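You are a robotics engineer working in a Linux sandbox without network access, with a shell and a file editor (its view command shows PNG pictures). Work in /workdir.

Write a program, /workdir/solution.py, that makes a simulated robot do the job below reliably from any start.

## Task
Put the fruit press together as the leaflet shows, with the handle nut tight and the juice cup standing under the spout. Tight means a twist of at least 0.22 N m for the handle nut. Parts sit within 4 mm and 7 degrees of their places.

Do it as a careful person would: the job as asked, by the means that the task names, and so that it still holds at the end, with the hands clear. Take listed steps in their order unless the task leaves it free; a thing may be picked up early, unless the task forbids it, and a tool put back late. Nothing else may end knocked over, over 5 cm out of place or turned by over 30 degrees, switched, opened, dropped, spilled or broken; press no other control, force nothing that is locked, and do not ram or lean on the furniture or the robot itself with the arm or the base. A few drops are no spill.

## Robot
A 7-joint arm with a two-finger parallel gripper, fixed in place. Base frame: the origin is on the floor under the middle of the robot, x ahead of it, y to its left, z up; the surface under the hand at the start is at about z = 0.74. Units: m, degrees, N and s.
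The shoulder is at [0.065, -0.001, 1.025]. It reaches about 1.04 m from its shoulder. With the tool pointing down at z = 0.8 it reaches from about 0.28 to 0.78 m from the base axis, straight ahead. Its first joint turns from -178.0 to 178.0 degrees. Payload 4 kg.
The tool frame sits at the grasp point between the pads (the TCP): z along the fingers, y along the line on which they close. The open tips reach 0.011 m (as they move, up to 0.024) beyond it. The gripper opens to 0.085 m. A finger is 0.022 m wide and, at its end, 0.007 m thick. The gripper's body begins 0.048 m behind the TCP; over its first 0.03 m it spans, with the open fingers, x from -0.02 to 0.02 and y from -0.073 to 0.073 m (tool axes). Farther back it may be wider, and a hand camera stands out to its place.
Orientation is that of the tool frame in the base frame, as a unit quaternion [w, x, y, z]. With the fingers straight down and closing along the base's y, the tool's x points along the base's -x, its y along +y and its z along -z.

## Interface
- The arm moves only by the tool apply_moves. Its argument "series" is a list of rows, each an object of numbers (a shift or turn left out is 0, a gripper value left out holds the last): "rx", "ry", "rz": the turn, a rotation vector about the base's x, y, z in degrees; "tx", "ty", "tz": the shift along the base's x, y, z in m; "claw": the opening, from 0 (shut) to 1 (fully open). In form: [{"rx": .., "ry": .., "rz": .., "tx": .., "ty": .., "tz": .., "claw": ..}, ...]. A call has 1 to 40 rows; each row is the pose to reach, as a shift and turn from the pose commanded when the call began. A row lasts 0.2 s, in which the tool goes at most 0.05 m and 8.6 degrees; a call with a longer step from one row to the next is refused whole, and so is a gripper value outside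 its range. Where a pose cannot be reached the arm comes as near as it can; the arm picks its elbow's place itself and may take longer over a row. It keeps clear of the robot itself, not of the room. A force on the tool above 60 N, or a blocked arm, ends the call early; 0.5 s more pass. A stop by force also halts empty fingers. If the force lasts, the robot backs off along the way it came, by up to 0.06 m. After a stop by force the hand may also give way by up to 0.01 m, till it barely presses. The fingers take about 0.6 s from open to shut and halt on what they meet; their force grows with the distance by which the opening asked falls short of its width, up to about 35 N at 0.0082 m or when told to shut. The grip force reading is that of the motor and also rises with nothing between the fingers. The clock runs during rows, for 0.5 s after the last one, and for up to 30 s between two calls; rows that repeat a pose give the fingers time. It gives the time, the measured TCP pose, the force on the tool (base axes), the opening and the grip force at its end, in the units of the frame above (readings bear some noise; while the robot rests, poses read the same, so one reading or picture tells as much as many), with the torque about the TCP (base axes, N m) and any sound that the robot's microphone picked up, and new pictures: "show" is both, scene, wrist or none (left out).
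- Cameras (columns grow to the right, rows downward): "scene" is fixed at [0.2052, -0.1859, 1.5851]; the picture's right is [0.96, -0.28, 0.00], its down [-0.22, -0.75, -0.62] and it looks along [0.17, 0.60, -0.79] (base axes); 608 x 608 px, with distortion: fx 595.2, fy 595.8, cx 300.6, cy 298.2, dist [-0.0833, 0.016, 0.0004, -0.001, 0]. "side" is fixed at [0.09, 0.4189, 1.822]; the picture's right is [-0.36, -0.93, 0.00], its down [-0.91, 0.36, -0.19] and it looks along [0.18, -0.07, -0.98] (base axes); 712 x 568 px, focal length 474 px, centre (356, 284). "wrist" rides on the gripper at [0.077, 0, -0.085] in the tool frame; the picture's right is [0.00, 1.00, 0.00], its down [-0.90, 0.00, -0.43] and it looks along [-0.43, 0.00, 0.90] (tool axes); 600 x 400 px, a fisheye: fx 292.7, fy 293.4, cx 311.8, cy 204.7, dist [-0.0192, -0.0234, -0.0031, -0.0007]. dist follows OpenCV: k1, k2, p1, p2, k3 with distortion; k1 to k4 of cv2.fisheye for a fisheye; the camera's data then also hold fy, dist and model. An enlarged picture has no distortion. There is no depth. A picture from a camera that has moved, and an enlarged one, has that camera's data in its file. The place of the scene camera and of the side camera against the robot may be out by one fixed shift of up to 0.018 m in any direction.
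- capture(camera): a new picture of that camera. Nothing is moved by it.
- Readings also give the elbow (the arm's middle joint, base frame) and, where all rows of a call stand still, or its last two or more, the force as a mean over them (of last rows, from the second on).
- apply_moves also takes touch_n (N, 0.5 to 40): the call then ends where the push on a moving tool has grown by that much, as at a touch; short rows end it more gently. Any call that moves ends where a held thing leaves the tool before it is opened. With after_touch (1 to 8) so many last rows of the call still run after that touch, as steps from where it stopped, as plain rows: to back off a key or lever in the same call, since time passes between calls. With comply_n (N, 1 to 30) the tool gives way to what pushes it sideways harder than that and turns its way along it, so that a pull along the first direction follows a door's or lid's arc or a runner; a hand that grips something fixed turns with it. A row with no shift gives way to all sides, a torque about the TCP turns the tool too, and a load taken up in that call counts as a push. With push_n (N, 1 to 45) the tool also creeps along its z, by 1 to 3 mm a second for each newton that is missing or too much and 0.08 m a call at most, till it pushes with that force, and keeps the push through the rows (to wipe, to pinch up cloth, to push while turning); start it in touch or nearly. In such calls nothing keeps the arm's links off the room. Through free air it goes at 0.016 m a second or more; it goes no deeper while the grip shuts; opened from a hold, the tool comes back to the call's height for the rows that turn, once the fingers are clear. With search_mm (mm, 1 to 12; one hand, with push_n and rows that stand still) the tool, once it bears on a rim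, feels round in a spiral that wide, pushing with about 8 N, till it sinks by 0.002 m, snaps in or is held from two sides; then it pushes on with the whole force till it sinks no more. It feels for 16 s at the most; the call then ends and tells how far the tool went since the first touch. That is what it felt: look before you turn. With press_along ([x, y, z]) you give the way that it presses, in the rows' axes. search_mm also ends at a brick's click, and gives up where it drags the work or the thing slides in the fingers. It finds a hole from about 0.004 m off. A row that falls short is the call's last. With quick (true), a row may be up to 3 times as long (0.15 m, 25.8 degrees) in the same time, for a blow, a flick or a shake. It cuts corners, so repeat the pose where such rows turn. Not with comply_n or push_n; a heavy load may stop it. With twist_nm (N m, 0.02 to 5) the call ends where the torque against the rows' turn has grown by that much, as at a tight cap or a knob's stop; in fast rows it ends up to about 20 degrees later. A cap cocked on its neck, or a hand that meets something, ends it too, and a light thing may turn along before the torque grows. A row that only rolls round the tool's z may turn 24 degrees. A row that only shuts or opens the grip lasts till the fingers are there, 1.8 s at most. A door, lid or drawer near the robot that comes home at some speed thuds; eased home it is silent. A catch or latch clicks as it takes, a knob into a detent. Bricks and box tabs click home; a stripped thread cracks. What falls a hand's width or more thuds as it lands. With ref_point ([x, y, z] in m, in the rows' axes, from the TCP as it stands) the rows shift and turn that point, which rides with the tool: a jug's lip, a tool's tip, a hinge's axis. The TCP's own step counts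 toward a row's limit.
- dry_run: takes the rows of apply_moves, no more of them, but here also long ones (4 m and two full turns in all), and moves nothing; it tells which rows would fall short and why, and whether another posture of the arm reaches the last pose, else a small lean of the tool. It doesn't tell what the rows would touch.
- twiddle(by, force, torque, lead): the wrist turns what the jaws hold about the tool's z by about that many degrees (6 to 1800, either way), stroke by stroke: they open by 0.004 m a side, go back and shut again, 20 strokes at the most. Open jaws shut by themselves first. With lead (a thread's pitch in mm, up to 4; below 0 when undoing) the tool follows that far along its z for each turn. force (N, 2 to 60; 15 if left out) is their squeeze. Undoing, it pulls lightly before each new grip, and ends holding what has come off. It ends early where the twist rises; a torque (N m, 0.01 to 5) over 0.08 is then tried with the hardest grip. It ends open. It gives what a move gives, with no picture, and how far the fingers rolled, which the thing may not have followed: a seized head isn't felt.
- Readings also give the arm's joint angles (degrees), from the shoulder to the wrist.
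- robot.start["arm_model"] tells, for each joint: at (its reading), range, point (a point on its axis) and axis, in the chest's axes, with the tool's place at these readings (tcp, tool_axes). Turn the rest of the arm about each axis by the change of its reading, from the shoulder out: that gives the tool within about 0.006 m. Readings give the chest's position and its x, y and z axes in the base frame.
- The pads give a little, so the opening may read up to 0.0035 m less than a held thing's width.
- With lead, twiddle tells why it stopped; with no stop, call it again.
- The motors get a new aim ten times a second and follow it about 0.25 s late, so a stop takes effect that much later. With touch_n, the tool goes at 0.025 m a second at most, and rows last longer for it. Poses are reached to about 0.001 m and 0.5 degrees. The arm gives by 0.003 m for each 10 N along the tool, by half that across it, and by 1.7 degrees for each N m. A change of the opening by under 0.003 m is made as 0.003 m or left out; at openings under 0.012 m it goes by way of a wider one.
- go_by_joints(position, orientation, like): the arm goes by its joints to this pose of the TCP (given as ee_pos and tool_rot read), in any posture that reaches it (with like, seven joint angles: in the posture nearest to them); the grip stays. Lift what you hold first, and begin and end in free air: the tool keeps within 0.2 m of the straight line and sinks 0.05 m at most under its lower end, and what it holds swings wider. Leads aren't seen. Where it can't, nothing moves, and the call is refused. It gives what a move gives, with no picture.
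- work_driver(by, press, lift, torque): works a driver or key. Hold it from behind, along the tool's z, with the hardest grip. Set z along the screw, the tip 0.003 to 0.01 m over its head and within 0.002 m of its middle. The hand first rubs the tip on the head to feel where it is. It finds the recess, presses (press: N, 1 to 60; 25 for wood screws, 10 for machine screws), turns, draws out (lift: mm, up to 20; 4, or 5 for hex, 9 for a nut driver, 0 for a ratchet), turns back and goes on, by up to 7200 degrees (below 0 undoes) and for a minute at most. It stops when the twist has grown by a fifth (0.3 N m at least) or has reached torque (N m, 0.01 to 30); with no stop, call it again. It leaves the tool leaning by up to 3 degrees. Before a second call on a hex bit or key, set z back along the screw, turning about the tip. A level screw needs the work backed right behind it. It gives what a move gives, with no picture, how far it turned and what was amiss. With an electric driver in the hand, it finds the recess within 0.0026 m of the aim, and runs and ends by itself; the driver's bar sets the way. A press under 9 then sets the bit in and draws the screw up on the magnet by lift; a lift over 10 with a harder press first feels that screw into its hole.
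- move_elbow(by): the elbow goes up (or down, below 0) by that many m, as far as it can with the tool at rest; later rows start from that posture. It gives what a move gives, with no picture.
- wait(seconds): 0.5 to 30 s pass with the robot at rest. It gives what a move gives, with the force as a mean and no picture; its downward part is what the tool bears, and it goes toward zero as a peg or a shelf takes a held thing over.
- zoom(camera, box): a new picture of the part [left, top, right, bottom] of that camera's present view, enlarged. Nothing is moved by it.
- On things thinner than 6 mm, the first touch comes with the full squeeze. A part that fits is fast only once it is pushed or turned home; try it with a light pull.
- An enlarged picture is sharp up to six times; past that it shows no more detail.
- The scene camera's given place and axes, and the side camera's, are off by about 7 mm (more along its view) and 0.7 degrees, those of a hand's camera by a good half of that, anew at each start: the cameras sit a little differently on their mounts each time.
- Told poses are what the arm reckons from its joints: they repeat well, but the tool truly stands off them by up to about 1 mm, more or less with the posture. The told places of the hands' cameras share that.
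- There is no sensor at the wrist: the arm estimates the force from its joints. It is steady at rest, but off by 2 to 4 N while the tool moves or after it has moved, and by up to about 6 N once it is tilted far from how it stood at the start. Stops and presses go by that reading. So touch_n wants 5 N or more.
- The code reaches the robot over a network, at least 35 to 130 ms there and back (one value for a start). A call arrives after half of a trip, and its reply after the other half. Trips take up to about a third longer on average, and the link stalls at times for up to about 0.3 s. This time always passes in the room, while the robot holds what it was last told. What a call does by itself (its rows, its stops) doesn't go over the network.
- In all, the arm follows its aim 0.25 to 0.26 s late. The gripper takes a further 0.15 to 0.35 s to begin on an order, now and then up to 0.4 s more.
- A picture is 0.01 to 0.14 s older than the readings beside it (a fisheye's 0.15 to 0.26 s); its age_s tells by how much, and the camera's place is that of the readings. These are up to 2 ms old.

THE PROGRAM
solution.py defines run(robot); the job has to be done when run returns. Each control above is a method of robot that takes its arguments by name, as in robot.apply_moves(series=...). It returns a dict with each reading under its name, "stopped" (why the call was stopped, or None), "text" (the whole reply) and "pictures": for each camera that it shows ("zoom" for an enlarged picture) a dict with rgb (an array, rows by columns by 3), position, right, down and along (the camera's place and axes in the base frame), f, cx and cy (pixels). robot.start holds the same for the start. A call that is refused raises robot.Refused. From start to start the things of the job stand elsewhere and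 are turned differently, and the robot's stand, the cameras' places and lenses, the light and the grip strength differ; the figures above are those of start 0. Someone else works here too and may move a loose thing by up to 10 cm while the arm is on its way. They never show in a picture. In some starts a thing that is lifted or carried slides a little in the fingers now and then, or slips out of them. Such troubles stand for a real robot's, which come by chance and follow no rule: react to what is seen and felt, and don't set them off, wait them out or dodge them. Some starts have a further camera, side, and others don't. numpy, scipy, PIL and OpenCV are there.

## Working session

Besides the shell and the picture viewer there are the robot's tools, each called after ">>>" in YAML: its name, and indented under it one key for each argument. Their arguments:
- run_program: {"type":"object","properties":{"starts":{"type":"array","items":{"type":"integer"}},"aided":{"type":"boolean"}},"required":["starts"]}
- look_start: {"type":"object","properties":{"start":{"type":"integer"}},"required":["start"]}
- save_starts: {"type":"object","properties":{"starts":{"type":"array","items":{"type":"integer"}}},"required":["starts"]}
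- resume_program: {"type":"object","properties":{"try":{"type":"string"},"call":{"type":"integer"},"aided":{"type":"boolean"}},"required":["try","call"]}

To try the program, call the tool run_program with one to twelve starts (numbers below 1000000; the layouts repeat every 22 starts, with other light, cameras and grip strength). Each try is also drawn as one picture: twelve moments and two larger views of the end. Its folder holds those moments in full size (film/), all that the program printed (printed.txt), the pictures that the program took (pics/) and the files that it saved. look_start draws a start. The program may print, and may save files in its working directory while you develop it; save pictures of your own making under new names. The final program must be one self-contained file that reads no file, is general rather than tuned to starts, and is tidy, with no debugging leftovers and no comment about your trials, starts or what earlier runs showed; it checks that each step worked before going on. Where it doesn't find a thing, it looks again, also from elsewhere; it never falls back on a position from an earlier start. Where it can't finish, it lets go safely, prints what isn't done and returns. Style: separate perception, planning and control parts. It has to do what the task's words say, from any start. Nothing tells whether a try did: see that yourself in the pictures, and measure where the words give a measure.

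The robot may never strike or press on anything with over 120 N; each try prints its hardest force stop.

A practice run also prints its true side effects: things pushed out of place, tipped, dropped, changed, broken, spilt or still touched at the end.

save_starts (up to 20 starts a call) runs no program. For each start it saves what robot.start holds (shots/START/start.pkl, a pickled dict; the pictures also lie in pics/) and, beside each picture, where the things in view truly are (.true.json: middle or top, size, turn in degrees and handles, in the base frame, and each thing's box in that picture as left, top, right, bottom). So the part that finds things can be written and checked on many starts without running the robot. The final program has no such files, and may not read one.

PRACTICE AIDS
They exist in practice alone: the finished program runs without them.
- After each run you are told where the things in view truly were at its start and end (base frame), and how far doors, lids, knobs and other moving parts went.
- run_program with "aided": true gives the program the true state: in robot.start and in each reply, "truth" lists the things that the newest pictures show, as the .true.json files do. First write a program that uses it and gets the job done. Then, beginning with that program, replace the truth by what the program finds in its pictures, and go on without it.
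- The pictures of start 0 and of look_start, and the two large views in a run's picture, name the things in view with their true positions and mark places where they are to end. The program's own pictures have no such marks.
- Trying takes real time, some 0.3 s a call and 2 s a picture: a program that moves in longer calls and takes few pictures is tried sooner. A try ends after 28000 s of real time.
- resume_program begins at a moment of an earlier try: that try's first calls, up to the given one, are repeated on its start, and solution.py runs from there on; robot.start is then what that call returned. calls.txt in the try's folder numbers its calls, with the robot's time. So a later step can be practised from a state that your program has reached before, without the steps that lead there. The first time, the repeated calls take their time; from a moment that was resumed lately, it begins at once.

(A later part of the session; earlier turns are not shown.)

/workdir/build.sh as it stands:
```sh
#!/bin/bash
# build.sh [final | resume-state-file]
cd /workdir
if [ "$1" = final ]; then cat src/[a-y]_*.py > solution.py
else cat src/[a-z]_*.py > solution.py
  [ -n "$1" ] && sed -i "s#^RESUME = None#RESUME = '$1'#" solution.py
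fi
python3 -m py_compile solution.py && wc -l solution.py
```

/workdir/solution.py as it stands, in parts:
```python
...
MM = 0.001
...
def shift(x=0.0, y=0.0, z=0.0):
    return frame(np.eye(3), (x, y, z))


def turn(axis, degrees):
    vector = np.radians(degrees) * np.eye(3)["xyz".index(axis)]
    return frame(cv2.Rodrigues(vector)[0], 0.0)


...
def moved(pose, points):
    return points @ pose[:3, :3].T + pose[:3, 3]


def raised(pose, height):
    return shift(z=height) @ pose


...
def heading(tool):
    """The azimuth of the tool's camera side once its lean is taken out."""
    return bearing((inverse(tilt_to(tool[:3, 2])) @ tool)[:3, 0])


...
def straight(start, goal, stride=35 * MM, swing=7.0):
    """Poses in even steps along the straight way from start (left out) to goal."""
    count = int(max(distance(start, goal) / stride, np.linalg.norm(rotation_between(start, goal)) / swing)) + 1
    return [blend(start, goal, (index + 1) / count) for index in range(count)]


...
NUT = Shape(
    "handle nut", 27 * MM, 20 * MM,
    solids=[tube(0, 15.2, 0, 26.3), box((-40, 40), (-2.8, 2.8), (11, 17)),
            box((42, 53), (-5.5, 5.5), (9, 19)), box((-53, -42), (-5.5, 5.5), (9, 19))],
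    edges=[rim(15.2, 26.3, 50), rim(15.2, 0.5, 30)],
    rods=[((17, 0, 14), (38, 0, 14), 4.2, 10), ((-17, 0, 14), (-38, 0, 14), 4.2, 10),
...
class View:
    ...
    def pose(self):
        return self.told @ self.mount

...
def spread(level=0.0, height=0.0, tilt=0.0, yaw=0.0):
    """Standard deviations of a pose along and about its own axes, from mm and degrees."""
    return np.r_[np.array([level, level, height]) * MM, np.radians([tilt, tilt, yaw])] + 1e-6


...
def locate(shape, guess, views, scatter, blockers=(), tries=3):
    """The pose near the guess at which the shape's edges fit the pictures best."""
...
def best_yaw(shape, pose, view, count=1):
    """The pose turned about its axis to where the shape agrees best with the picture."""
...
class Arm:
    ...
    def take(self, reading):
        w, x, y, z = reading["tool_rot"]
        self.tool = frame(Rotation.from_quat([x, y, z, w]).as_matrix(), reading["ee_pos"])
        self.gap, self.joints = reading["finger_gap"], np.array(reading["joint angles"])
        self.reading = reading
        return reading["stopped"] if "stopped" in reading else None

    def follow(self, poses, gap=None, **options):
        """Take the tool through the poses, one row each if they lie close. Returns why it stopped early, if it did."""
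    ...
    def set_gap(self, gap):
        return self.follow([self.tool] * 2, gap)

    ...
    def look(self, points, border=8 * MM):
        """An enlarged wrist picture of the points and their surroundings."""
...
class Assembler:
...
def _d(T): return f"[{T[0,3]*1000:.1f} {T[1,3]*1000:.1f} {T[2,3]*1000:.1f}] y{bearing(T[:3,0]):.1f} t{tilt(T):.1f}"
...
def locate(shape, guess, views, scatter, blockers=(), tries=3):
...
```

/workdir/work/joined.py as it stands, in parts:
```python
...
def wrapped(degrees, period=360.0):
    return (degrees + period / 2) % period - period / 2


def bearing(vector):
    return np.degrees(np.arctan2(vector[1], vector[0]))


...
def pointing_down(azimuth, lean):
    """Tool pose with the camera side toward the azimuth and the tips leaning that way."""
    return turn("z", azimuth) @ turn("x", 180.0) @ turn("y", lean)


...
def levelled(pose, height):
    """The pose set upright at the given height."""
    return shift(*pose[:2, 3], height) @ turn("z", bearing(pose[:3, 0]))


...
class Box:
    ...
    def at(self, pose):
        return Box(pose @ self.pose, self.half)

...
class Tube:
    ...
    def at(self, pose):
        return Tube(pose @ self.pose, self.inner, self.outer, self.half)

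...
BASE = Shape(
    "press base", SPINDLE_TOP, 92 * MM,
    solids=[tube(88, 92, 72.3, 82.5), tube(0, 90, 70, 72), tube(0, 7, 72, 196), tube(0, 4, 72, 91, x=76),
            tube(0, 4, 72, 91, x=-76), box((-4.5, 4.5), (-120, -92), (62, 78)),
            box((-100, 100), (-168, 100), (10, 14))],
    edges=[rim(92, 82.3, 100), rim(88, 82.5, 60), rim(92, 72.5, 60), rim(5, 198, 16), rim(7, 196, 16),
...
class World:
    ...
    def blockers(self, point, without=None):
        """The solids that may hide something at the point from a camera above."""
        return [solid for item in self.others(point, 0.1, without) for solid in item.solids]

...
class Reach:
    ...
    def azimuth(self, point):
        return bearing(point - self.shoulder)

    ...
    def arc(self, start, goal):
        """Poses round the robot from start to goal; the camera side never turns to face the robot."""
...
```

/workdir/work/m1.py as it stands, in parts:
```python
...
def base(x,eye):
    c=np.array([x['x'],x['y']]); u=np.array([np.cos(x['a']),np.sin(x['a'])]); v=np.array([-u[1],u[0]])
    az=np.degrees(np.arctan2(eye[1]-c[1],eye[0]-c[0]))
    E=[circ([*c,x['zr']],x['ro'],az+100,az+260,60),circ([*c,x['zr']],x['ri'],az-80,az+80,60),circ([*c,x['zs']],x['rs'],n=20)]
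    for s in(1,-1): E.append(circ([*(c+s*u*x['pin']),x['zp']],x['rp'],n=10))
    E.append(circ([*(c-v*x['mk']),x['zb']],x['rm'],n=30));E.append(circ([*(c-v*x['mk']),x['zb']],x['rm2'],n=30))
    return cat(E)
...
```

View /workdir/work/m.png

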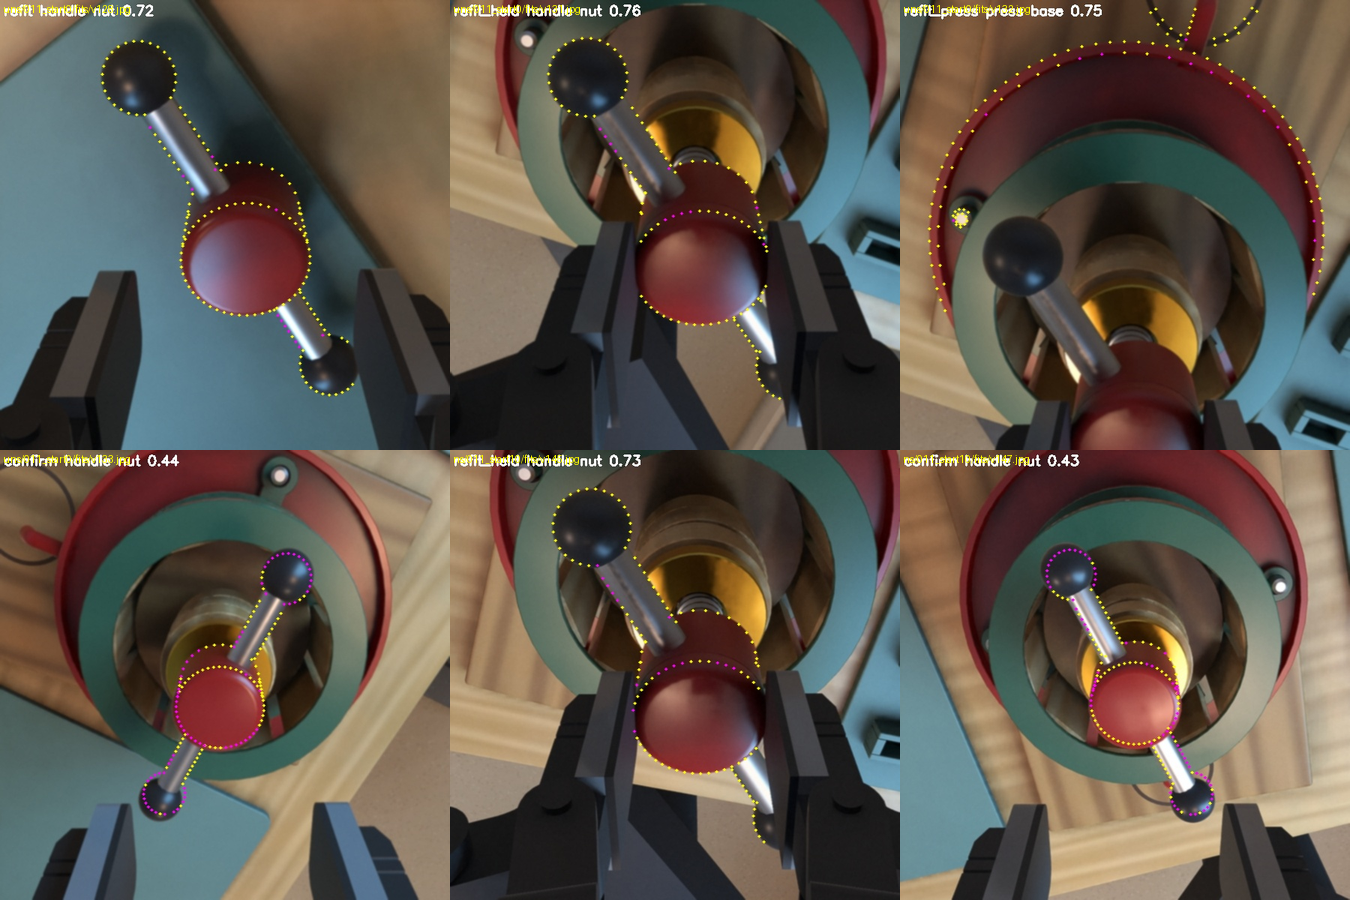

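```bash
cd /workdir; cat > exp.sh <<'EOF'
#!/bin/bash
# exp.sh state.pkl experiment.py : dev build whose run() is the experiment
cd /workdir; ./build.sh "$1" >/dev/null; cat "$2" >> solution.py; python3 -m py_compile solution.py && echo ok
EOF
chmod +x exp.sh; cat > work/x_nut1.py <<'EOF'

def run(robot):
    A = Assembler(robot); arm = A.arm
    def say(tag):
        r = arm.reading
        print(f"{tag} t{r['time_s']} z{arm.tool[2,3]*1000:.1f} xy{np.round(arm.tool[:2,3]*1000,1).tolist()} yaw{heading(arm.tool):.1f} j7 {arm.joints[6]} F{r['contact_force']} M{r['moment']} gap{arm.gap*1000:.1f} {r.get('stopped')}")
    say('start')
    for k in range(5):
        t = arm.tool
        arm.follow([t @ turn('z', 8 * (i + 1)) for i in range(4)], push_n=6)
        say(f'roll{k}')
    print(arm.reading['text'][-400:])
    t = arm.tool
    arm.set_gap(0.045); say('open')
    arm.follow(straight(t, raised(t, .05), .01) + [raised(t, .05)] * 3)
    guess = shift(*A.world.base.pose[:2, 3], .932)
    view = arm.look(moved(guess, NUT.hull), 15 * MM)
    fit = locate(NUT, best_yaw(NUT, guess, view)[0], [view], spread(1, 4, 1, 2)); print('nut', _d(fit.pose), fit.support)
    arm.follow(straight(arm.tool, t, .01) + [t] * 2); say('back')
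    for by, lead in ((90, 4), (90, -4), (90, None)):
        arm.take(robot.twiddle(by=by, force=20, **({'lead': lead} if lead else {}))); say(f'twiddle {by} {lead}')
        print(arm.reading['text'].split('chest axes')[1][50:])
        t = arm.tool
        arm.follow(straight(t, raised(t, .05), .01) + [raised(t, .05)] * 3)
        view = arm.look(moved(guess, NUT.hull), 15 * MM)
        fit = locate(NUT, best_yaw(NUT, guess, view)[0], [view], spread(1, 4, 1, 2)); print('nut', _d(fit.pose), fit.support)
        t[2, 3] = fit.pose[2, 3] + .0435
        arm.follow(straight(arm.tool, t, .01) + [t] * 2); say('back')
EOF
./exp.sh /workdir/runs/011_start0/state18.pkl work/x_nut1.py
```

```text
ok
```

>>> resume_program:
  try: "011_start0"
  call: 386

```text
start 0: the program ran to its end; ended at 849 s after 22 calls; force stops 0; side effects: press nut is still touched; picture: runs/012_start0/film.png
truly, at the start (base frame, m): press base middle [0.318, 0.452, 0.839], turned 139.0 degrees; socket ring middle [0.148, 0.788, 0.756], turned -50.0 degrees; top hoop middle [0.005, 0.677, 0.756], turned 0.0 degrees; stave middle [0.364, 0.251, 0.785], turned -45.0 degrees; stave middle [0.403, 0.212, 0.785], turned -45.0 degrees; stave middle [0.442, 0.173, 0.785], turned -45.0 degrees; stave middle [0.481, 0.134, 0.785], turned -45.0 degrees; stave middle [0.52, 0.095, 0.785], turned -45.0 degrees; stave middle [0.41, 0.297, 0.785], turned -45.0 degrees; stave middle [0.449, 0.258, 0.785], turned -45.0 degrees; stave middle [0.488, 0.219, 0.785], turned -45.0 degrees; stave middle [0.527, 0.18, 0.785], turned -45.0 degrees; stave middle [0.566, 0.141, 0.785], turned -45.0 degrees; drain disc middle [0.1, 0.538, 0.76], turned -32.0 degrees; pressing plate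 middle [0.204, 0.603, 0.762], turned 133.0 degrees; spacer block middle [0.376, 0.169, 0.755], turned -40.0 degrees
truly, at the end (base frame, m): press base middle [0.318, 0.452, 0.839], turned 139.0 degrees; socket ring middle [0.295, 0.425, 0.82], turned -41.0 degrees; top hoop middle [0.296, 0.425, 0.884], turned -12.0 degrees; stave middle [0.243, 0.429, 0.852], turned 85.0 degrees; stave middle [0.275, 0.378, 0.852], turned -23.0 degrees; stave middle [0.335, 0.391, 0.852], turned 49.0 degrees; stave middle [0.34, 0.452, 0.852], turned 122.0 degrees; stave middle [0.283, 0.476, 0.852], turned 13.0 degrees; stave middle [0.255, 0.459, 0.852], turned -131.0 degrees; stave middle [0.251, 0.398, 0.852], turned 121.0 degrees; stave middle [0.307, 0.375, 0.852], turned 13.0 degrees; stave middle [0.347, 0.421, 0.852], turned 85.0 degrees; stave middle [0.315, 0.474, 0.852], turned -23.0 degrees; drain disc middle [0.296, 0.427, 0.824], turned -25.0 degrees; pressing plate middle [0.296, 0.426, 0.85], turned 154.0 degrees; spacer block middle [0.296, 0.427, 0.888], turned 73.0 degrees
start t776.8 z976.5 xy[296.2, 427.8] yaw67.2 j7 -5.6 F[1.2, 6.5, -1.7] M[-0.18, 0.02, 0.2] gap30.4 None
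roll0 t778.2 z976.4 xy[297.2, 427.2] yaw35.3 j7 -34.2 F[-0.4, 1.2, 5.3] M[-0.17, -0.45, 0.32] gap30.4 None
roll1 t779.8 z976.0 xy[297.3, 426.3] yaw3.2 j7 -62.8 F[3.4, 0.8, 3.3] M[-0.15, 0.34, 0.2] gap30.4 None
roll2 t781.3 z975.8 xy[297.1, 425.4] yaw-28.5 j7 -91.3 F[2.4, 2.0, 3.2] M[-0.53, 0.38, 0.07] gap30.4 None
roll3 t782.7 z975.7 xy[296.6, 424.5] yaw-60.5 j7 -120.1 F[1.4, -0.5, 5.7] M[-0.38, 0.39, 0.13] gap30.4 None
roll4 t784.1 z975.6 xy[295.4, 424.4] yaw-92.9 j7 -149.7 F[-0.7, -3.6, 4.3] M[0.16, 0.2, 0.08] gap30.4 None
ot: [0.01, -0.689, 0.725, -0.003]
contact_force: [-0.7, -3.6, 4.3]
moment: [0.16, 0.2, 0.08]
finger_gap: 0.0304
gripper_force: 34.7
joint angles: [68.6, 26.6, 11.2, 85.4, -4.7, 67.5, -149.7]
elbow: [0.1338, 0.1741, 1.4012]
joints allow a turn about the tool's z of: [70.0, -360.0]
chest position: [-0.0001, -0.0002, 1.025]
chest axes: [[1.0, 0.0, 0.0001], [0.0, 1.0, 0.0001], [-0.0001, -0.0001, 1.0]]
open t785.9 z975.6 xy[295.3, 424.4] yaw-92.9 j7 -149.7 F[2.0, -1.2, 2.0] M[0.22, 0.22, 0.08] gap44.9 None
nut [295.7 424.6 932.2] y116.6 t0.7 0.7300571810786207
back t791.0 z976.0 xy[295.8, 424.2] yaw-92.8 j7 -149.3 F[0.0, 0.7, 1.2] M[0.01, -0.03, 0.11] gap44.9 None
twiddle 90 4 t806.8 z976.1 xy[295.7, 426.6] yaw-122.6 j7 -161.6 F[2.1, 0.7, -0.8] M[-0.07, 0.3, 0.11] gap45.5 None
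0]]
fingers rolled: 90.0
strokes: 2
nut [295.2 424.8 932.0] y26.8 t0.8 0.7673934072407684
back t811.8 z975.5 xy[296.0, 427.2] yaw-122.6 j7 -161.9 F[1.5, 0.8, -0.2] M[-0.05, 0.28, 0.24] gap45.5 None
twiddle 90 -4 t836.8 z981.2 xy[292.3, 425.6] yaw-62.3 j7 -110.7 F[0.9, 1.1, 0.2] M[-0.21, -0.04, 0.13] gap0.0 the grip shut on nothing
0]]
fingers rolled: 60.0
strokes: 1
stopped: the grip shut on nothing
nut [296.4 424.6 932.0] y145.7 t0.7 0.7774950406986927
back t841.6 z980.9 xy[292.5, 425.4] yaw-62.3 j7 -111.0 F[-0.4, -1.5, 12.7] M[-0.09, 0.16, 0.11] gap0.0 None
twiddle 90 None t843.7 z981.0 xy[292.4, 425.3] yaw-62.3 j7 -111.1 F[0.8, 0.5, 1.1] M[-0.02, 0.12, 0.11] gap0.0 the jaws are shut, and hold nothing
0]]
fingers rolled: 0.0
strokes: 0
stopped: the jaws are shut, and hold nothing
nut [296.4 424.6 932.2] y145.7 t0.7 0.7792832826339753
back t848.5 z980.9 xy[293.1, 425.8] yaw-62.3 j7 -111.3 F[-1.0, 1.0, 9.2] M[-0.49, -0.15, 0.01] gap0.0 None
```

```bash
cd /workdir
cat > work/x_nut2.py <<'EOF'

def run(robot):
    A = Assembler(robot); arm = A.arm
    def say(tag):
        r = arm.reading
        print(f"{tag} z{arm.tool[2,3]*1000:.1f} xy{np.round(arm.tool[:2,3]*1000,1).tolist()} j7 {arm.joints[6]:.0f} F{r['contact_force']} Mz{r['moment'][2]} {r.get('stopped') or ''}", r['text'].split('heard')[1][:30] if 'heard' in r['text'] else '')
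    axis = np.r_[295.6, 426.1, 0] * MM
    def about(t, a): return shift(*axis) @ turn('z', a) @ shift(*-axis) @ t
    say('start')
    for s in range(5):
        for k in range(2 if s == 0 else 4):
            t = arm.tool
            arm.follow([about(t, -7.5 * (i + 1)) for i in range(9)], push_n=10)
            say(f'roll{s}.{k}')
        t = arm.tool
        arm.set_gap(0.042)
        arm.follow([raised(about(t, 7.5 * (i + 1)), 1 * MM) for i in range(36)] + [about(t, 270)])
        arm.set_gap(0.0); say(f'regrip {arm.gap*1000:.1f}')
        if arm.gap < .02: break
    t = arm.tool
    arm.set_gap(0.045)
    arm.follow(straight(t, raised(t, .05), .01) + [raised(t, .05)] * 3)
    guess = shift(*A.world.base.pose[:2, 3], t[2, 3] - .0435)
    view = arm.look(moved(guess, NUT.hull), 15 * MM)
    fit = locate(NUT, best_yaw(NUT, guess, view)[0], [view], spread(1, 4, 1, 2)); print('nut', _d(fit.pose), fit.support)
EOF
./exp.sh /workdir/runs/011_start0/state18.pkl work/x_nut2.py
```

```text
ok
```

>>> resume_program:
  try: "011_start0"
  call: 386

```text
start 0: the program ran to its end; ended at 885 s after 42 calls; force stops 0; side effects: none; picture: runs/013_start0/film.png
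truly, at the start (base frame, m): press base middle [0.318, 0.452, 0.839], turned 139.0 degrees; socket ring middle [0.148, 0.788, 0.756], turned -50.0 degrees; top hoop middle [0.005, 0.677, 0.756], turned 0.0 degrees; stave middle [0.364, 0.251, 0.785], turned -45.0 degrees; stave middle [0.403, 0.212, 0.785], turned -45.0 degrees; stave middle [0.442, 0.173, 0.785], turned -45.0 degrees; stave middle [0.481, 0.134, 0.785], turned -45.0 degrees; stave middle [0.52, 0.095, 0.785], turned -45.0 degrees; stave middle [0.41, 0.297, 0.785], turned -45.0 degrees; stave middle [0.449, 0.258, 0.785], turned -45.0 degrees; stave middle [0.488, 0.219, 0.785], turned -45.0 degrees; stave middle [0.527, 0.18, 0.785], turned -45.0 degrees; stave middle [0.566, 0.141, 0.785], turned -45.0 degrees; drain disc middle [0.1, 0.538, 0.76], turned -32.0 degrees; pressing plate middle [0.204, 0.603, 0.762], turned 133.0 degrees; spacer block middle [0.376, 0.169, 0.755], turned -40.0 degrees
truly, at the end (base frame, m): press base middle [0.318, 0.452, 0.839], turned 139.0 degrees; socket ring middle [0.296, 0.425, 0.82], turned -41.0 degrees; top hoop middle [0.296, 0.425, 0.884], turned -12.0 degrees; stave middle [0.275, 0.378, 0.852], turned -23.0 degrees; stave middle [0.335, 0.391, 0.852], turned 49.0 degrees; stave middle [0.283, 0.476, 0.852], turned 13.0 degrees; stave middle [0.256, 0.459, 0.852], turned -131.0 degrees; stave middle [0.251, 0.397, 0.852], turned 121.0 degrees; stave middle [0.307, 0.375, 0.852], turned 13.0 degrees; stave middle [0.347, 0.421, 0.852], turned 85.0 degrees; stave middle [0.316, 0.473, 0.852], turned -23.0 degrees; pressing plate middle [0.296, 0.425, 0.85], turned 154.0 degrees; spacer block middle [0.296, 0.427, 0.888], turned 73.0 degrees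; spacer block middle [0.296, 0.427, 0.904], turned -137.0 degrees; spacer block middle [0.296, 0.426, 0.872], turned -49.0 degrees; thrust washer middle [0.296, 0.426, 0.916], turned -99.0 degrees
start z976.5 xy[296.2, 427.8] j7 -6 F[1.2, 6.5, -1.7] Mz0.2  
roll0.0 z976.2 xy[297.5, 426.4] j7 -66 F[1.1, 4.7, 7.1] Mz0.21  
roll0.1 z975.7 xy[296.4, 425.0] j7 -127 F[0.0, 2.6, 9.0] Mz0.01  
regrip 30.8 z971.7 xy[293.7, 425.0] j7 113 F[-1.2, 4.9, 3.3] Mz-0.03  
roll1.0 z971.3 xy[294.1, 428.1] j7 55 F[0.2, 3.5, 9.9] Mz0.07  
roll1.1 z970.8 xy[296.7, 428.6] j7 -5 F[0.2, 5.0, 10.6] Mz0.04  
roll1.2 z970.4 xy[298.4, 426.1] j7 -66 F[0.2, 4.4, 7.3] Mz0.06  
roll1.3 z970.4 xy[297.2, 423.8] j7 -125 F[0.0, 5.0, 9.0] Mz0.18  
regrip 30.4 z964.4 xy[292.0, 424.7] j7 114 F[-0.6, 7.4, 0.9] Mz0.01  
roll2.0 z963.8 xy[293.0, 429.2] j7 56 F[-1.5, 5.5, 8.1] Mz0.1  
roll2.1 z963.3 xy[297.5, 430.2] j7 -4 F[-2.3, 6.3, 9.3] Mz0.18  
roll2.2 z962.9 xy[299.9, 426.2] j7 -64 F[-1.9, 8.4, 9.2] Mz-0.03  
roll2.3 z962.3 xy[297.7, 422.2] j7 -124 F[-0.8, 5.7, 9.8] Mz0.18  
regrip 30.4 z957.0 xy[290.9, 423.9] j7 114 F[-2.1, 9.0, 3.2] Mz0.11  
roll3.0 z956.7 xy[292.0, 430.2] j7 56 F[-1.6, 8.8, 8.5] Mz0.17  
roll3.1 z956.4 xy[298.0, 431.3] j7 -3 F[-3.0, 8.7, 8.5] Mz0.1  
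roll3.2 z955.7 xy[301.5, 426.1] j7 -63 F[-1.2, 10.5, 9.7] Mz-0.02  
roll3.3 z954.9 xy[298.0, 421.0] j7 -123 F[-2.7, 9.5, 9.6] Mz0.2  
regrip 30.4 z949.7 xy[289.8, 423.6] j7 114 F[-0.8, 14.0, 0.3] Mz0.11  
roll4.0 z949.1 xy[291.2, 430.9] j7 56 F[-1.7, 10.9, 9.6] Mz0.24  
roll4.1 z948.7 xy[298.5, 432.3] j7 -3 F[-1.6, 12.4, 9.5] Mz0.05  
roll4.2 z948.2 xy[302.7, 426.1] j7 -62 F[-1.5, 15.2, 10.6] Mz0.09  
roll4.3 z947.7 xy[299.0, 419.8] j7 -122 F[-1.5, 13.5, 8.7] Mz0.01  
regrip 30.4 z944.1 xy[287.2, 422.3] j7 114 F[-0.9, 15.0, 1.8] Mz0.17  
nut [295.8 425.7 906.2] y175.8 t2.0 0.3333041639539166
```

```bash
cd /workdir
cat > work/x_nut3.py <<'EOF'

def run(robot):
    A = Assembler(robot); arm = A.arm
    def say(tag):
        r = arm.reading
        print(f"{tag} z{arm.tool[2,3]*1000:.1f} xy{np.round(arm.tool[:2,3]*1000,1).tolist()} yaw{heading(arm.tool):.0f} j7 {arm.joints[6]:.0f} F{r['contact_force']} Mz{r['moment'][2]} {(r.get('stopped') or '')[:60]}", r['text'].split('heard')[1][:30] if 'heard' in r['text'] else '')
    t = arm.tool; az = A.reach.azimuth(t[:3, 3])
    arm.follow([t @ turn('z', 7.5 * (i + 1)) for i in range(16)], push_n=8); say('first')
    nut = shift(.2956, .4261, .9325); stops = 0
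    for s in range(11):
        arm.set_gap(0.042)
        up = raised(arm.tool, 25 * MM)
        over = shift(*nut[:2, 3], nut[2, 3] + .0435 + .025) @ pointing_down(az + 135, 0)
        arm.follow([up] + A.reach.arc(up, over) + [over] * 3)
        view = arm.look(moved(nut, NUT.hull), 15 * MM)
        fit = locate(NUT, best_yaw(NUT, nut, view)[0], [view], spread(1, 2, 1, 2)); print('nut', _d(fit.pose), round(fit.support, 2))
        nut = levelled(fit.pose, fit.pose[2, 3])
        if stops == 3: break
        t = shift(*nut[:2, 3], nut[2, 3] + .0435) @ pointing_down(az + 135, 0)
        arm.follow(straight(arm.tool, t, .008) + [t]); arm.set_gap(0.0); say(f' grip {arm.gap*1000:.1f}')
        t = arm.tool; step = 8 if nut[2, 3] > .9225 else 2
        stopped = arm.follow([raised(t @ turn('z', a), -a / 360 * .0027) for a in range(step, 273 if not stops else 41, step)], twist_nm=0.3); say(' turned')
        if stopped or stops:
            stops += 1; arm.take(robot.wait(seconds=1)); say(' rest')
    print(arm.reading['text'][:10])
    view = arm.look(moved(A.world.base.pose, BASE.edges[0][:, :3]))
    print('base', _d(locate(BASE, A.world.base.pose, [view], spread(2, .5, .1, 4)).pose))
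EOF
./exp.sh /workdir/runs/011_start0/state18.pkl work/x_nut3.py
```

```text
ok
```

>>> resume_program:
  try: "011_start0"
  call: 386

```text
start 0: the program ran to its end; ended at 1024 s after 85 calls; force stops 0; side effects: none; picture: runs/014_start0/film.png
truly, at the start (base frame, m): press base middle [0.318, 0.452, 0.839], turned 139.0 degrees; socket ring middle [0.148, 0.788, 0.756], turned -50.0 degrees; top hoop middle [0.005, 0.677, 0.756], turned 0.0 degrees; stave middle [0.364, 0.251, 0.785], turned -45.0 degrees; stave middle [0.403, 0.212, 0.785], turned -45.0 degrees; stave middle [0.442, 0.173, 0.785], turned -45.0 degrees; stave middle [0.481, 0.134, 0.785], turned -45.0 degrees; stave middle [0.52, 0.095, 0.785], turned -45.0 degrees; stave middle [0.41, 0.297, 0.785], turned -45.0 degrees; stave middle [0.449, 0.258, 0.785], turned -45.0 degrees; stave middle [0.488, 0.219, 0.785], turned -45.0 degrees; stave middle [0.527, 0.18, 0.785], turned -45.0 degrees; stave middle [0.566, 0.141, 0.785], turned -45.0 degrees; drain disc middle [0.1, 0.538, 0.76], turned -32.0 degrees; pressing plate middle [0.204, 0.603, 0.762], turned 133.0 degrees; spacer block middle [0.376, 0.169, 0.755], turned -40.0 degrees
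truly, at the end (base frame, m): press base middle [0.318, 0.452, 0.839], turned 139.0 degrees; socket ring middle [0.295, 0.425, 0.82], turned -41.0 degrees; top hoop middle [0.296, 0.425, 0.884], turned -12.0 degrees; stave middle [0.275, 0.378, 0.852], turned -23.0 degrees; stave middle [0.335, 0.391, 0.852], turned 49.0 degrees; stave middle [0.34, 0.452, 0.852], turned 122.0 degrees; stave middle [0.283, 0.476, 0.852], turned 13.0 degrees; stave middle [0.255, 0.459, 0.852], turned -131.0 degrees; stave middle [0.251, 0.398, 0.852], turned 121.0 degrees; stave middle [0.307, 0.375, 0.852], turned 13.0 degrees; stave middle [0.347, 0.421, 0.852], turned 85.0 degrees; stave middle [0.315, 0.473, 0.852], turned -23.0 degrees; pressing plate middle [0.296, 0.426, 0.85], turned 154.0 degrees; spacer block middle [0.296, 0.427, 0.888], turned 73.0 degrees; spacer block middle [0.296, 0.427, 0.904], turned -137.0 degrees; spacer block middle [0.296, 0.426, 0.872], turned -49.0 degrees
first z975.7 xy[296.9, 424.6] yaw-53 j7 -113 F[0.6, -1.5, 5.5] Mz0.04  
nut [294.6 425.4 932.4] y156.4 t0.6 0.73
 grip 30.8 z975.7 xy[295.1, 426.1] yaw-164 j7 109 F[1.4, 0.8, 1.0] Mz0.17  
 turned z974.6 xy[296.0, 425.4] yaw-76 j7 -133 F[3.9, 1.2, 2.6] Mz0.0  
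nut [294.4 425.6 931.4] y-115.2 t0.5 0.72
 grip 30.4 z974.5 xy[294.2, 426.0] yaw-164 j7 110 F[0.7, 0.8, 0.7] Mz0.15  
 turned z973.2 xy[296.4, 424.7] yaw-76 j7 -132 F[3.0, -1.2, 0.7] Mz0.13  
nut [294.7 425.6 929.9] y-28.2 t0.5 0.72
 grip 30.4 z973.1 xy[293.9, 425.7] yaw-164 j7 111 F[0.7, 2.0, 0.7] Mz0.17  
 turned z971.6 xy[296.3, 424.1] yaw-76 j7 -130 F[3.5, -1.1, 1.1] Mz0.03  
nut [294.8 425.4 928.3] y59.9 t0.5 0.71
 grip 30.4 z971.2 xy[294.8, 426.0] yaw-164 j7 112 F[0.5, 1.4, 1.0] Mz0.12  
 turned z969.9 xy[296.0, 425.3] yaw-76 j7 -130 F[3.4, 0.7, 0.6] Mz0.2  
nut [294.5 425.3 927.1] y147.1 t0.4 0.76
 grip 30.4 z970.6 xy[294.7, 426.0] yaw-164 j7 114 F[1.7, 5.8, 1.5] Mz0.09  
 turned z969.3 xy[296.0, 425.3] yaw-76 j7 -129 F[2.9, 3.2, 3.4] Mz-0.04  
nut [294.6 425.3 925.5] y-124.2 t0.6 0.71
 grip 30.8 z969.4 xy[294.6, 425.8] yaw-164 j7 116 F[1.9, 4.3, 0.8] Mz0.21  
 turned z968.0 xy[296.0, 424.9] yaw-76 j7 -127 F[2.7, 0.5, 3.6] Mz0.23  
nut [294.5 425.3 924.3] y-36.3 t0.4 0.79
 grip 30.8 z967.4 xy[294.4, 425.8] yaw-164 j7 117 F[-0.1, 4.5, 1.0] Mz0.18  
 turned z965.8 xy[296.1, 424.8] yaw-76 j7 -126 F[6.4, 1.7, 0.8] Mz0.01  
nut [294.8 425.3 922.4] y52.3 t0.9 0.71
 grip 30.8 z966.3 xy[294.8, 425.8] yaw-164 j7 118 F[-1.0, 3.5, -0.2] Mz0.22  
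 turned z965.5 xy[296.0, 426.2] yaw40 j7 -21 F[0.7, 2.2, 0.4] Mz-0.02 stopped in row 40: the torque grew by the amount asked; the  
 rest z965.5 xy[296.0, 426.2] yaw40 j7 -21 F[0.4, 0.8, 0.3] Mz-0.02  
nut [294.5 425.2 921.7] y80.7 t0.6 0.73
 grip 30.4 z965.1 xy[294.7, 426.0] yaw-164 j7 118 F[1.0, -0.7, -0.2] Mz0.17  
 turned z965.3 xy[294.6, 426.0] yaw-168 j7 115 F[0.2, -0.2, 0.7] Mz-0.16 stopped in row 3: the torque grew by the amount asked; the c 
 rest z965.4 xy[294.7, 426.0] yaw-167 j7 115 F[0.1, 0.2, 1.5] Mz-0.02  
nut [294.6 425.3 921.7] y-102.6 t0.4 0.69
 grip 30.4 z965.7 xy[294.4, 425.8] yaw-164 j7 118 F[0.4, 0.7, -1.3] Mz0.18  
 turned z965.8 xy[294.4, 425.8] yaw-165 j7 117 F[-0.9, 1.4, -1.6] Mz0.09 stopped in row 2: the torque grew by the amount asked; the c 
 rest z965.8 xy[294.4, 425.8] yaw-164 j7 118 F[-0.6, -0.1, -1.7] Mz0.15  
nut [294.4 425.1 921.9] y-103.2 t0.4 0.69
time_s: 10
base [295.5 425.9 740.3] y139.2 t0.2
```

```bash
cd /workdir
tail -32 runs/014_start0/calls.txt | tr '\n' ';'; wc -l runs/014_start0/calls.txt
```

```text
440 945.1 s zoom;441 947.0 s apply_moves;442 948.9 s apply_moves;443 953.4 s apply_moves;444 957.5 s apply_moves;445 959.1 s apply_moves;446 965.5 s apply_moves;447 970.9 s apply_moves;448 971.0 s zoom;449 972.9 s apply_moves;450 974.8 s apply_moves;451 983.4 s apply_moves;452 994.7 s apply_moves;453 996.3 s wait;454 997.7 s apply_moves;455 1004.7 s apply_moves;456 1004.7 s zoom;457 1006.8 s apply_moves;458 1008.2 s apply_moves;459 1009.5 s apply_moves;460 1011.1 s wait;461 1012.5 s apply_moves;462 1014.1 s apply_moves;463 1014.2 s zoom;464 1016.2 s apply_moves;465 1018.1 s apply_moves;466 1019.0 s apply_moves;467 1020.6 s wait;468 1021.8 s apply_moves;469 1023.4 s apply_moves;470 1023.5 s zoom;471 1023.8 s zoom;471 runs/014_start0/calls.txt
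```

```bash
cd /workdir; cat > work/x_nut4.py <<'EOF'

def run(robot):
    A = Assembler(robot); arm = A.arm; base = A.world.base.pose
    nut = shift(.2948, .4253, .922) @ turn('z', 52.3 - 80)
    total = 80
    for step in [20, 15] + [5] * 14 + [10] * 4:
        t = arm.tool
        arm.follow([t @ turn('z', a) for a in np.linspace(0, step, 1 + int(step / 1.25))[1:]]); r = arm.reading; total += step
        arm.take(robot.wait(seconds=0.5))
        guess = nut @ turn('z', -step * .6)
        view = arm.look(moved(base, BASE.edges[0][:, :3]))
        nut = locate(NUT, guess, [view], spread(.5, .5, .5, 5)).pose
        base = locate(BASE, base, [view], spread(1, .3, .1, 3), [s.at(nut) for s in NUT.solids] + A.world.blockers(A.world.base.centre, without=A.world.base)).pose
        print(total, f"hand {heading(arm.tool):.1f} nut {bearing(nut[:3,0]):.1f} base {bearing(base[:3,0]):.1f} Mz {r['moment'][2]} {arm.reading['moment'][2]} F{r['contact_force']}", r['text'].split('heard')[1][:30] if 'heard' in r['text'] else '', r['stopped'] or '')
    arm.set_gap(0.042); print('open', arm.reading['moment'])
    arm.follow(straight(arm.tool, raised(arm.tool, .05), .01))
EOF
./exp.sh /workdir/runs/011_start0/state18.pkl work/x_nut4.py
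```

```text
ok
```

>>> resume_program:
  try: "014_start0"
  call: 451

```text
start 0: the program ran to its end; ended at 1055 s after 63 calls; force stops 0; side effects: none; picture: runs/015_start0/film.png
truly, at the start (base frame, m): press base middle [0.318, 0.452, 0.839], turned 139.0 degrees; socket ring middle [0.148, 0.788, 0.756], turned -50.0 degrees; top hoop middle [0.005, 0.677, 0.756], turned 0.0 degrees; stave middle [0.364, 0.251, 0.785], turned -45.0 degrees; stave middle [0.403, 0.212, 0.785], turned -45.0 degrees; stave middle [0.442, 0.173, 0.785], turned -45.0 degrees; stave middle [0.481, 0.134, 0.785], turned -45.0 degrees; stave middle [0.52, 0.095, 0.785], turned -45.0 degrees; stave middle [0.41, 0.297, 0.785], turned -45.0 degrees; stave middle [0.449, 0.258, 0.785], turned -45.0 degrees; stave middle [0.488, 0.219, 0.785], turned -45.0 degrees; stave middle [0.527, 0.18, 0.785], turned -45.0 degrees; stave middle [0.566, 0.141, 0.785], turned -45.0 degrees; drain disc middle [0.1, 0.538, 0.76], turned -32.0 degrees; pressing plate middle [0.204, 0.603, 0.762], turned 133.0 degrees; spacer block middle [0.376, 0.169, 0.755], turned -40.0 degrees
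truly, at the end (base frame, m): press base middle [0.318, 0.452, 0.839], turned 139.0 degrees; socket ring middle [0.295, 0.425, 0.82], turned -41.0 degrees; top hoop middle [0.296, 0.425, 0.884], turned -12.0 degrees; stave middle [0.243, 0.429, 0.852], turned 85.0 degrees; stave middle [0.275, 0.378, 0.852], turned -23.0 degrees; stave middle [0.335, 0.391, 0.852], turned 49.0 degrees; stave middle [0.34, 0.452, 0.852], turned 122.0 degrees; stave middle [0.283, 0.476, 0.852], turned 13.0 degrees; stave middle [0.255, 0.459, 0.852], turned -131.0 degrees; stave middle [0.251, 0.397, 0.852], turned 121.0 degrees; stave middle [0.307, 0.375, 0.852], turned 13.0 degrees; stave middle [0.347, 0.421, 0.852], turned 85.0 degrees; stave middle [0.315, 0.473, 0.852], turned -23.0 degrees; pressing plate middle [0.296, 0.426, 0.85], turned 154.0 degrees; spacer block middle [0.296, 0.427, 0.888], turned 72.0 degrees; spacer block middle [0.296, 0.427, 0.904], turned -138.0 degrees
100 hand 96.3 nut -48.5 base 139.1 Mz 0.21 0.19 F[2.4, 5.0, 1.4]  
115 hand 81.5 nut -63.4 base 139.1 Mz 0.11 0.1 F[3.9, 5.8, 0.2]  
120 hand 76.1 nut -68.9 base 139.2 Mz 0.19 0.14 F[4.0, 6.3, 1.3]  
125 hand 71.2 nut -73.6 base 139.2 Mz 0.03 0.03 F[3.7, 7.2, 0.3]  
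130 hand 66.2 nut -78.1 base 139.3 Mz 0.14 0.23 F[4.3, 5.6, 0.5]  
135 hand 61.3 nut -82.4 base 139.3 Mz 0.17 0.07 F[4.7, 6.0, 0.1]  
140 hand 56.3 nut -87.5 base 139.3 Mz 0.25 0.26 F[4.2, 5.2, -1.0]  
145 hand 51.1 nut -92.5 base 139.3 Mz 0.27 0.14 F[4.9, 5.5, -1.0]  
150 hand 46.6 nut -96.9 base 139.3 Mz 0.23 0.18 F[6.7, 5.9, -2.3]  
155 hand 41.2 nut -99.8 base 139.3 Mz 0.09 0.07 F[5.1, 2.9, -1.0]  
160 hand 36.2 nut -101.1 base 139.3 Mz 0.37 0.17 F[3.2, 1.6, -0.4]  
165 hand 31.4 nut -104.3 base 139.3 Mz 0.46 0.4 F[2.2, 1.2, -0.9]  
170 hand 26.8 nut -106.9 base 139.3 Mz 0.5 0.37 F[1.8, 1.7, 0.1]  
175 hand 21.6 nut -109.5 base 139.2 Mz 0.45 0.31 F[1.3, 1.8, -1.2]  
180 hand 16.6 nut -110.7 base 139.2 Mz 0.51 0.17 F[2.4, 1.0, -0.2]  
185 hand 11.5 nut -111.0 base 139.2 Mz 0.34 0.05 F[4.0, -0.1, 2.5]  
195 hand 1.9 nut -111.0 base 139.3 Mz 0.57 0.32 F[5.4, 1.0, 1.5]  
205 hand -8.5 nut -111.1 base 139.3 Mz 0.26 0.01 F[2.3, 1.3, 3.0]  
215 hand -18.0 nut -111.2 base 139.4 Mz 0.41 0.26 F[1.8, 2.7, 1.4]  
225 hand -28.5 nut -111.2 base 139.3 Mz 0.43 0.36 F[3.4, 3.4, 2.0]  
open [-0.14, 0.28, -0.04]
```

```bash
cd /workdir
cat > work/x_nut5.py <<'EOF'

def run(robot):
    A = Assembler(robot); arm = A.arm; base = A.world.base.pose
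    t = arm.tool; az = A.reach.azimuth(t[:3, 3])
    arm.follow([t @ turn('z', a) for a in range(4, 61, 4)])
    arm.set_gap(0.044)
    nut = shift(.2948, .4253, .9217)
    over = shift(*nut[:2, 3], nut[2, 3] + .0435 + .025) @ pointing_down(az, 0); up = raised(arm.tool, .025)
    arm.follow([up] + A.reach.arc(up, over) + [over] * 3)
    view = arm.look(moved(nut, NUT.hull), 15 * MM)
    nut = locate(NUT, best_yaw(NUT, nut, view)[0], [view], spread(1, 2, 1, 2)).pose; print('nut', _d(nut))
    yaw = az + wrapped(bearing(nut[:3, 0]) - 25 - az - 40, 180) + 40
    t = shift(*nut[:2, 3], nut[2, 3] + .0435 - .014) @ pointing_down(yaw, 0)
    arm.follow(A.reach.arc(arm.tool, raised(t, .03))); print(arm.follow(straight(arm.tool, t, .004) + [t], touch_n=8)); arm.set_gap(0.0); print('gap', arm.gap, arm.reading['moment'])
    total = 0
    for step in [5] * 20:
        t = arm.tool
        arm.follow([t @ turn('z', a) for a in np.linspace(0, step, 1 + int(step / 1.25))[1:]]); r = arm.reading; total += step
        arm.take(robot.wait(seconds=0.5))
        guess = nut @ turn('z', -step * .6)
        view = arm.look(moved(base, BASE.edges[0][:, :3]))
        nut = locate(NUT, guess, [view], spread(.5, .5, .5, 5)).pose
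        base = locate(BASE, base, [view], spread(1, .3, .1, 3), [s.at(nut) for s in NUT.solids] + A.world.blockers(A.world.base.centre, without=A.world.base)).pose
        print(total, f"hand {heading(arm.tool)+total:.1f} nut {bearing(nut[:3,0]):.1f} base {bearing(base[:3,0]):.1f} Mz {r['moment'][2]} {arm.reading['moment'][2]} F{r['contact_force']} gap {arm.gap*1000:.1f}", r['text'].split('heard')[1][:30] if 'heard' in r['text'] else '', r['stopped'] or '')
        if abs(bearing(base[:3,0]) - 139.2) > 8 or r['moment'][2] > 1.6 or 'heard' in r['text']: break
    arm.set_gap(0.042); print('open', arm.reading['moment'])
    arm.follow(straight(arm.tool, raised(arm.tool, .05), .01))
EOF
./exp.sh /workdir/runs/011_start0/state18.pkl work/x_nut5.py
```

```text
ok
```

>>> resume_program:
  try: "014_start0"
  call: 451

```text
start 0: the program ran to its end; ended at 1036 s after 46 calls; force stops 0; side effects: none; picture: runs/016_start0/film.png
truly, at the start (base frame, m): press base middle [0.318, 0.452, 0.839], turned 139.0 degrees; socket ring middle [0.148, 0.788, 0.756], turned -50.0 degrees; top hoop middle [0.005, 0.677, 0.756], turned 0.0 degrees; stave middle [0.364, 0.251, 0.785], turned -45.0 degrees; stave middle [0.403, 0.212, 0.785], turned -45.0 degrees; stave middle [0.442, 0.173, 0.785], turned -45.0 degrees; stave middle [0.481, 0.134, 0.785], turned -45.0 degrees; stave middle [0.52, 0.095, 0.785], turned -45.0 degrees; stave middle [0.41, 0.297, 0.785], turned -45.0 degrees; stave middle [0.449, 0.258, 0.785], turned -45.0 degrees; stave middle [0.488, 0.219, 0.785], turned -45.0 degrees; stave middle [0.527, 0.18, 0.785], turned -45.0 degrees; stave middle [0.566, 0.141, 0.785], turned -45.0 degrees; drain disc middle [0.1, 0.538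, 0.76], turned -32.0 degrees; pressing plate middle [0.204, 0.603, 0.762], turned 133.0 degrees; spacer block middle [0.376, 0.169, 0.755], turned -40.0 degrees
truly, at the end (base frame, m): press base middle [0.318, 0.452, 0.839], turned 139.0 degrees; socket ring middle [0.295, 0.425, 0.82], turned -41.0 degrees; top hoop middle [0.296, 0.425, 0.884], turned -12.0 degrees; stave middle [0.243, 0.429, 0.852], turned 85.0 degrees; stave middle [0.275, 0.378, 0.852], turned -23.0 degrees; stave middle [0.335, 0.391, 0.852], turned 49.0 degrees; stave middle [0.34, 0.452, 0.852], turned 122.0 degrees; stave middle [0.283, 0.476, 0.852], turned 13.0 degrees; stave middle [0.255, 0.459, 0.852], turned -131.0 degrees; stave middle [0.251, 0.398, 0.852], turned 121.0 degrees; stave middle [0.307, 0.375, 0.852], turned 13.0 degrees; stave middle [0.347, 0.421, 0.852], turned 85.0 degrees; stave middle [0.315, 0.473, 0.852], turned -23.0 degrees; pressing plate middle [0.296, 0.426, 0.85], turned 154.0 degrees; spacer block middle [0.296, 0.427, 0.888], turned 72.0 degrees; spacer block middle [0.296, 0.427, 0.904], turned -138.0 degrees
nut [296.3 426.8 921.9] y92.4 t0.9
None
gap 0.0308 [-0.2, 0.14, 0.13]
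5 hand 67.3 nut 89.3 base 139.2 Mz 0.13 0.14 F[1.4, 2.4, 1.0] gap 30.4  
10 hand 67.6 nut 86.5 base 139.3 Mz 0.25 0.2 F[1.0, 2.1, 0.5] gap 30.4  
15 hand 67.5 nut 83.4 base 139.3 Mz 0.35 0.37 F[0.4, 2.3, 1.6] gap 30.4  
20 hand 67.5 nut 81.2 base 139.2 Mz 0.23 0.25 F[-0.8, 1.9, 0.9] gap 30.4  
25 hand 67.6 nut 78.0 base 139.2 Mz 0.23 0.17 F[-0.3, 0.7, 0.1] gap 30.8  
30 hand 67.4 nut 74.5 base 139.3 Mz 0.4 0.39 F[0.0, 0.3, -1.2] gap 30.8  
35 hand 67.5 nut 72.4 base 139.2 Mz 0.39 0.31 F[-1.0, -0.3, -0.6] gap 30.4  
40 hand 67.8 nut 68.2 base 139.2 Mz 0.6 0.17 F[-0.6, -0.2, -0.9] gap 30.4  
45 hand 68.3 nut 64.7 base 139.2 Mz 0.82 0.61 F[0.8, -0.2, -0.6] gap 30.4  
50 hand 68.7 nut 60.7 base 139.2 Mz 1.18 0.88 F[1.2, 0.0, 0.0] gap 30.8  
55 hand 69.4 nut 56.8 base 139.2 Mz 1.36 1.2 F[0.3, 0.1, -0.5] gap 31.3  
60 hand 69.7 nut 52.5 base 139.2 Mz 1.75 1.64 F[2.4, 1.3, -1.1] gap 31.3  
open [-0.15, -0.08, 0.05]
```

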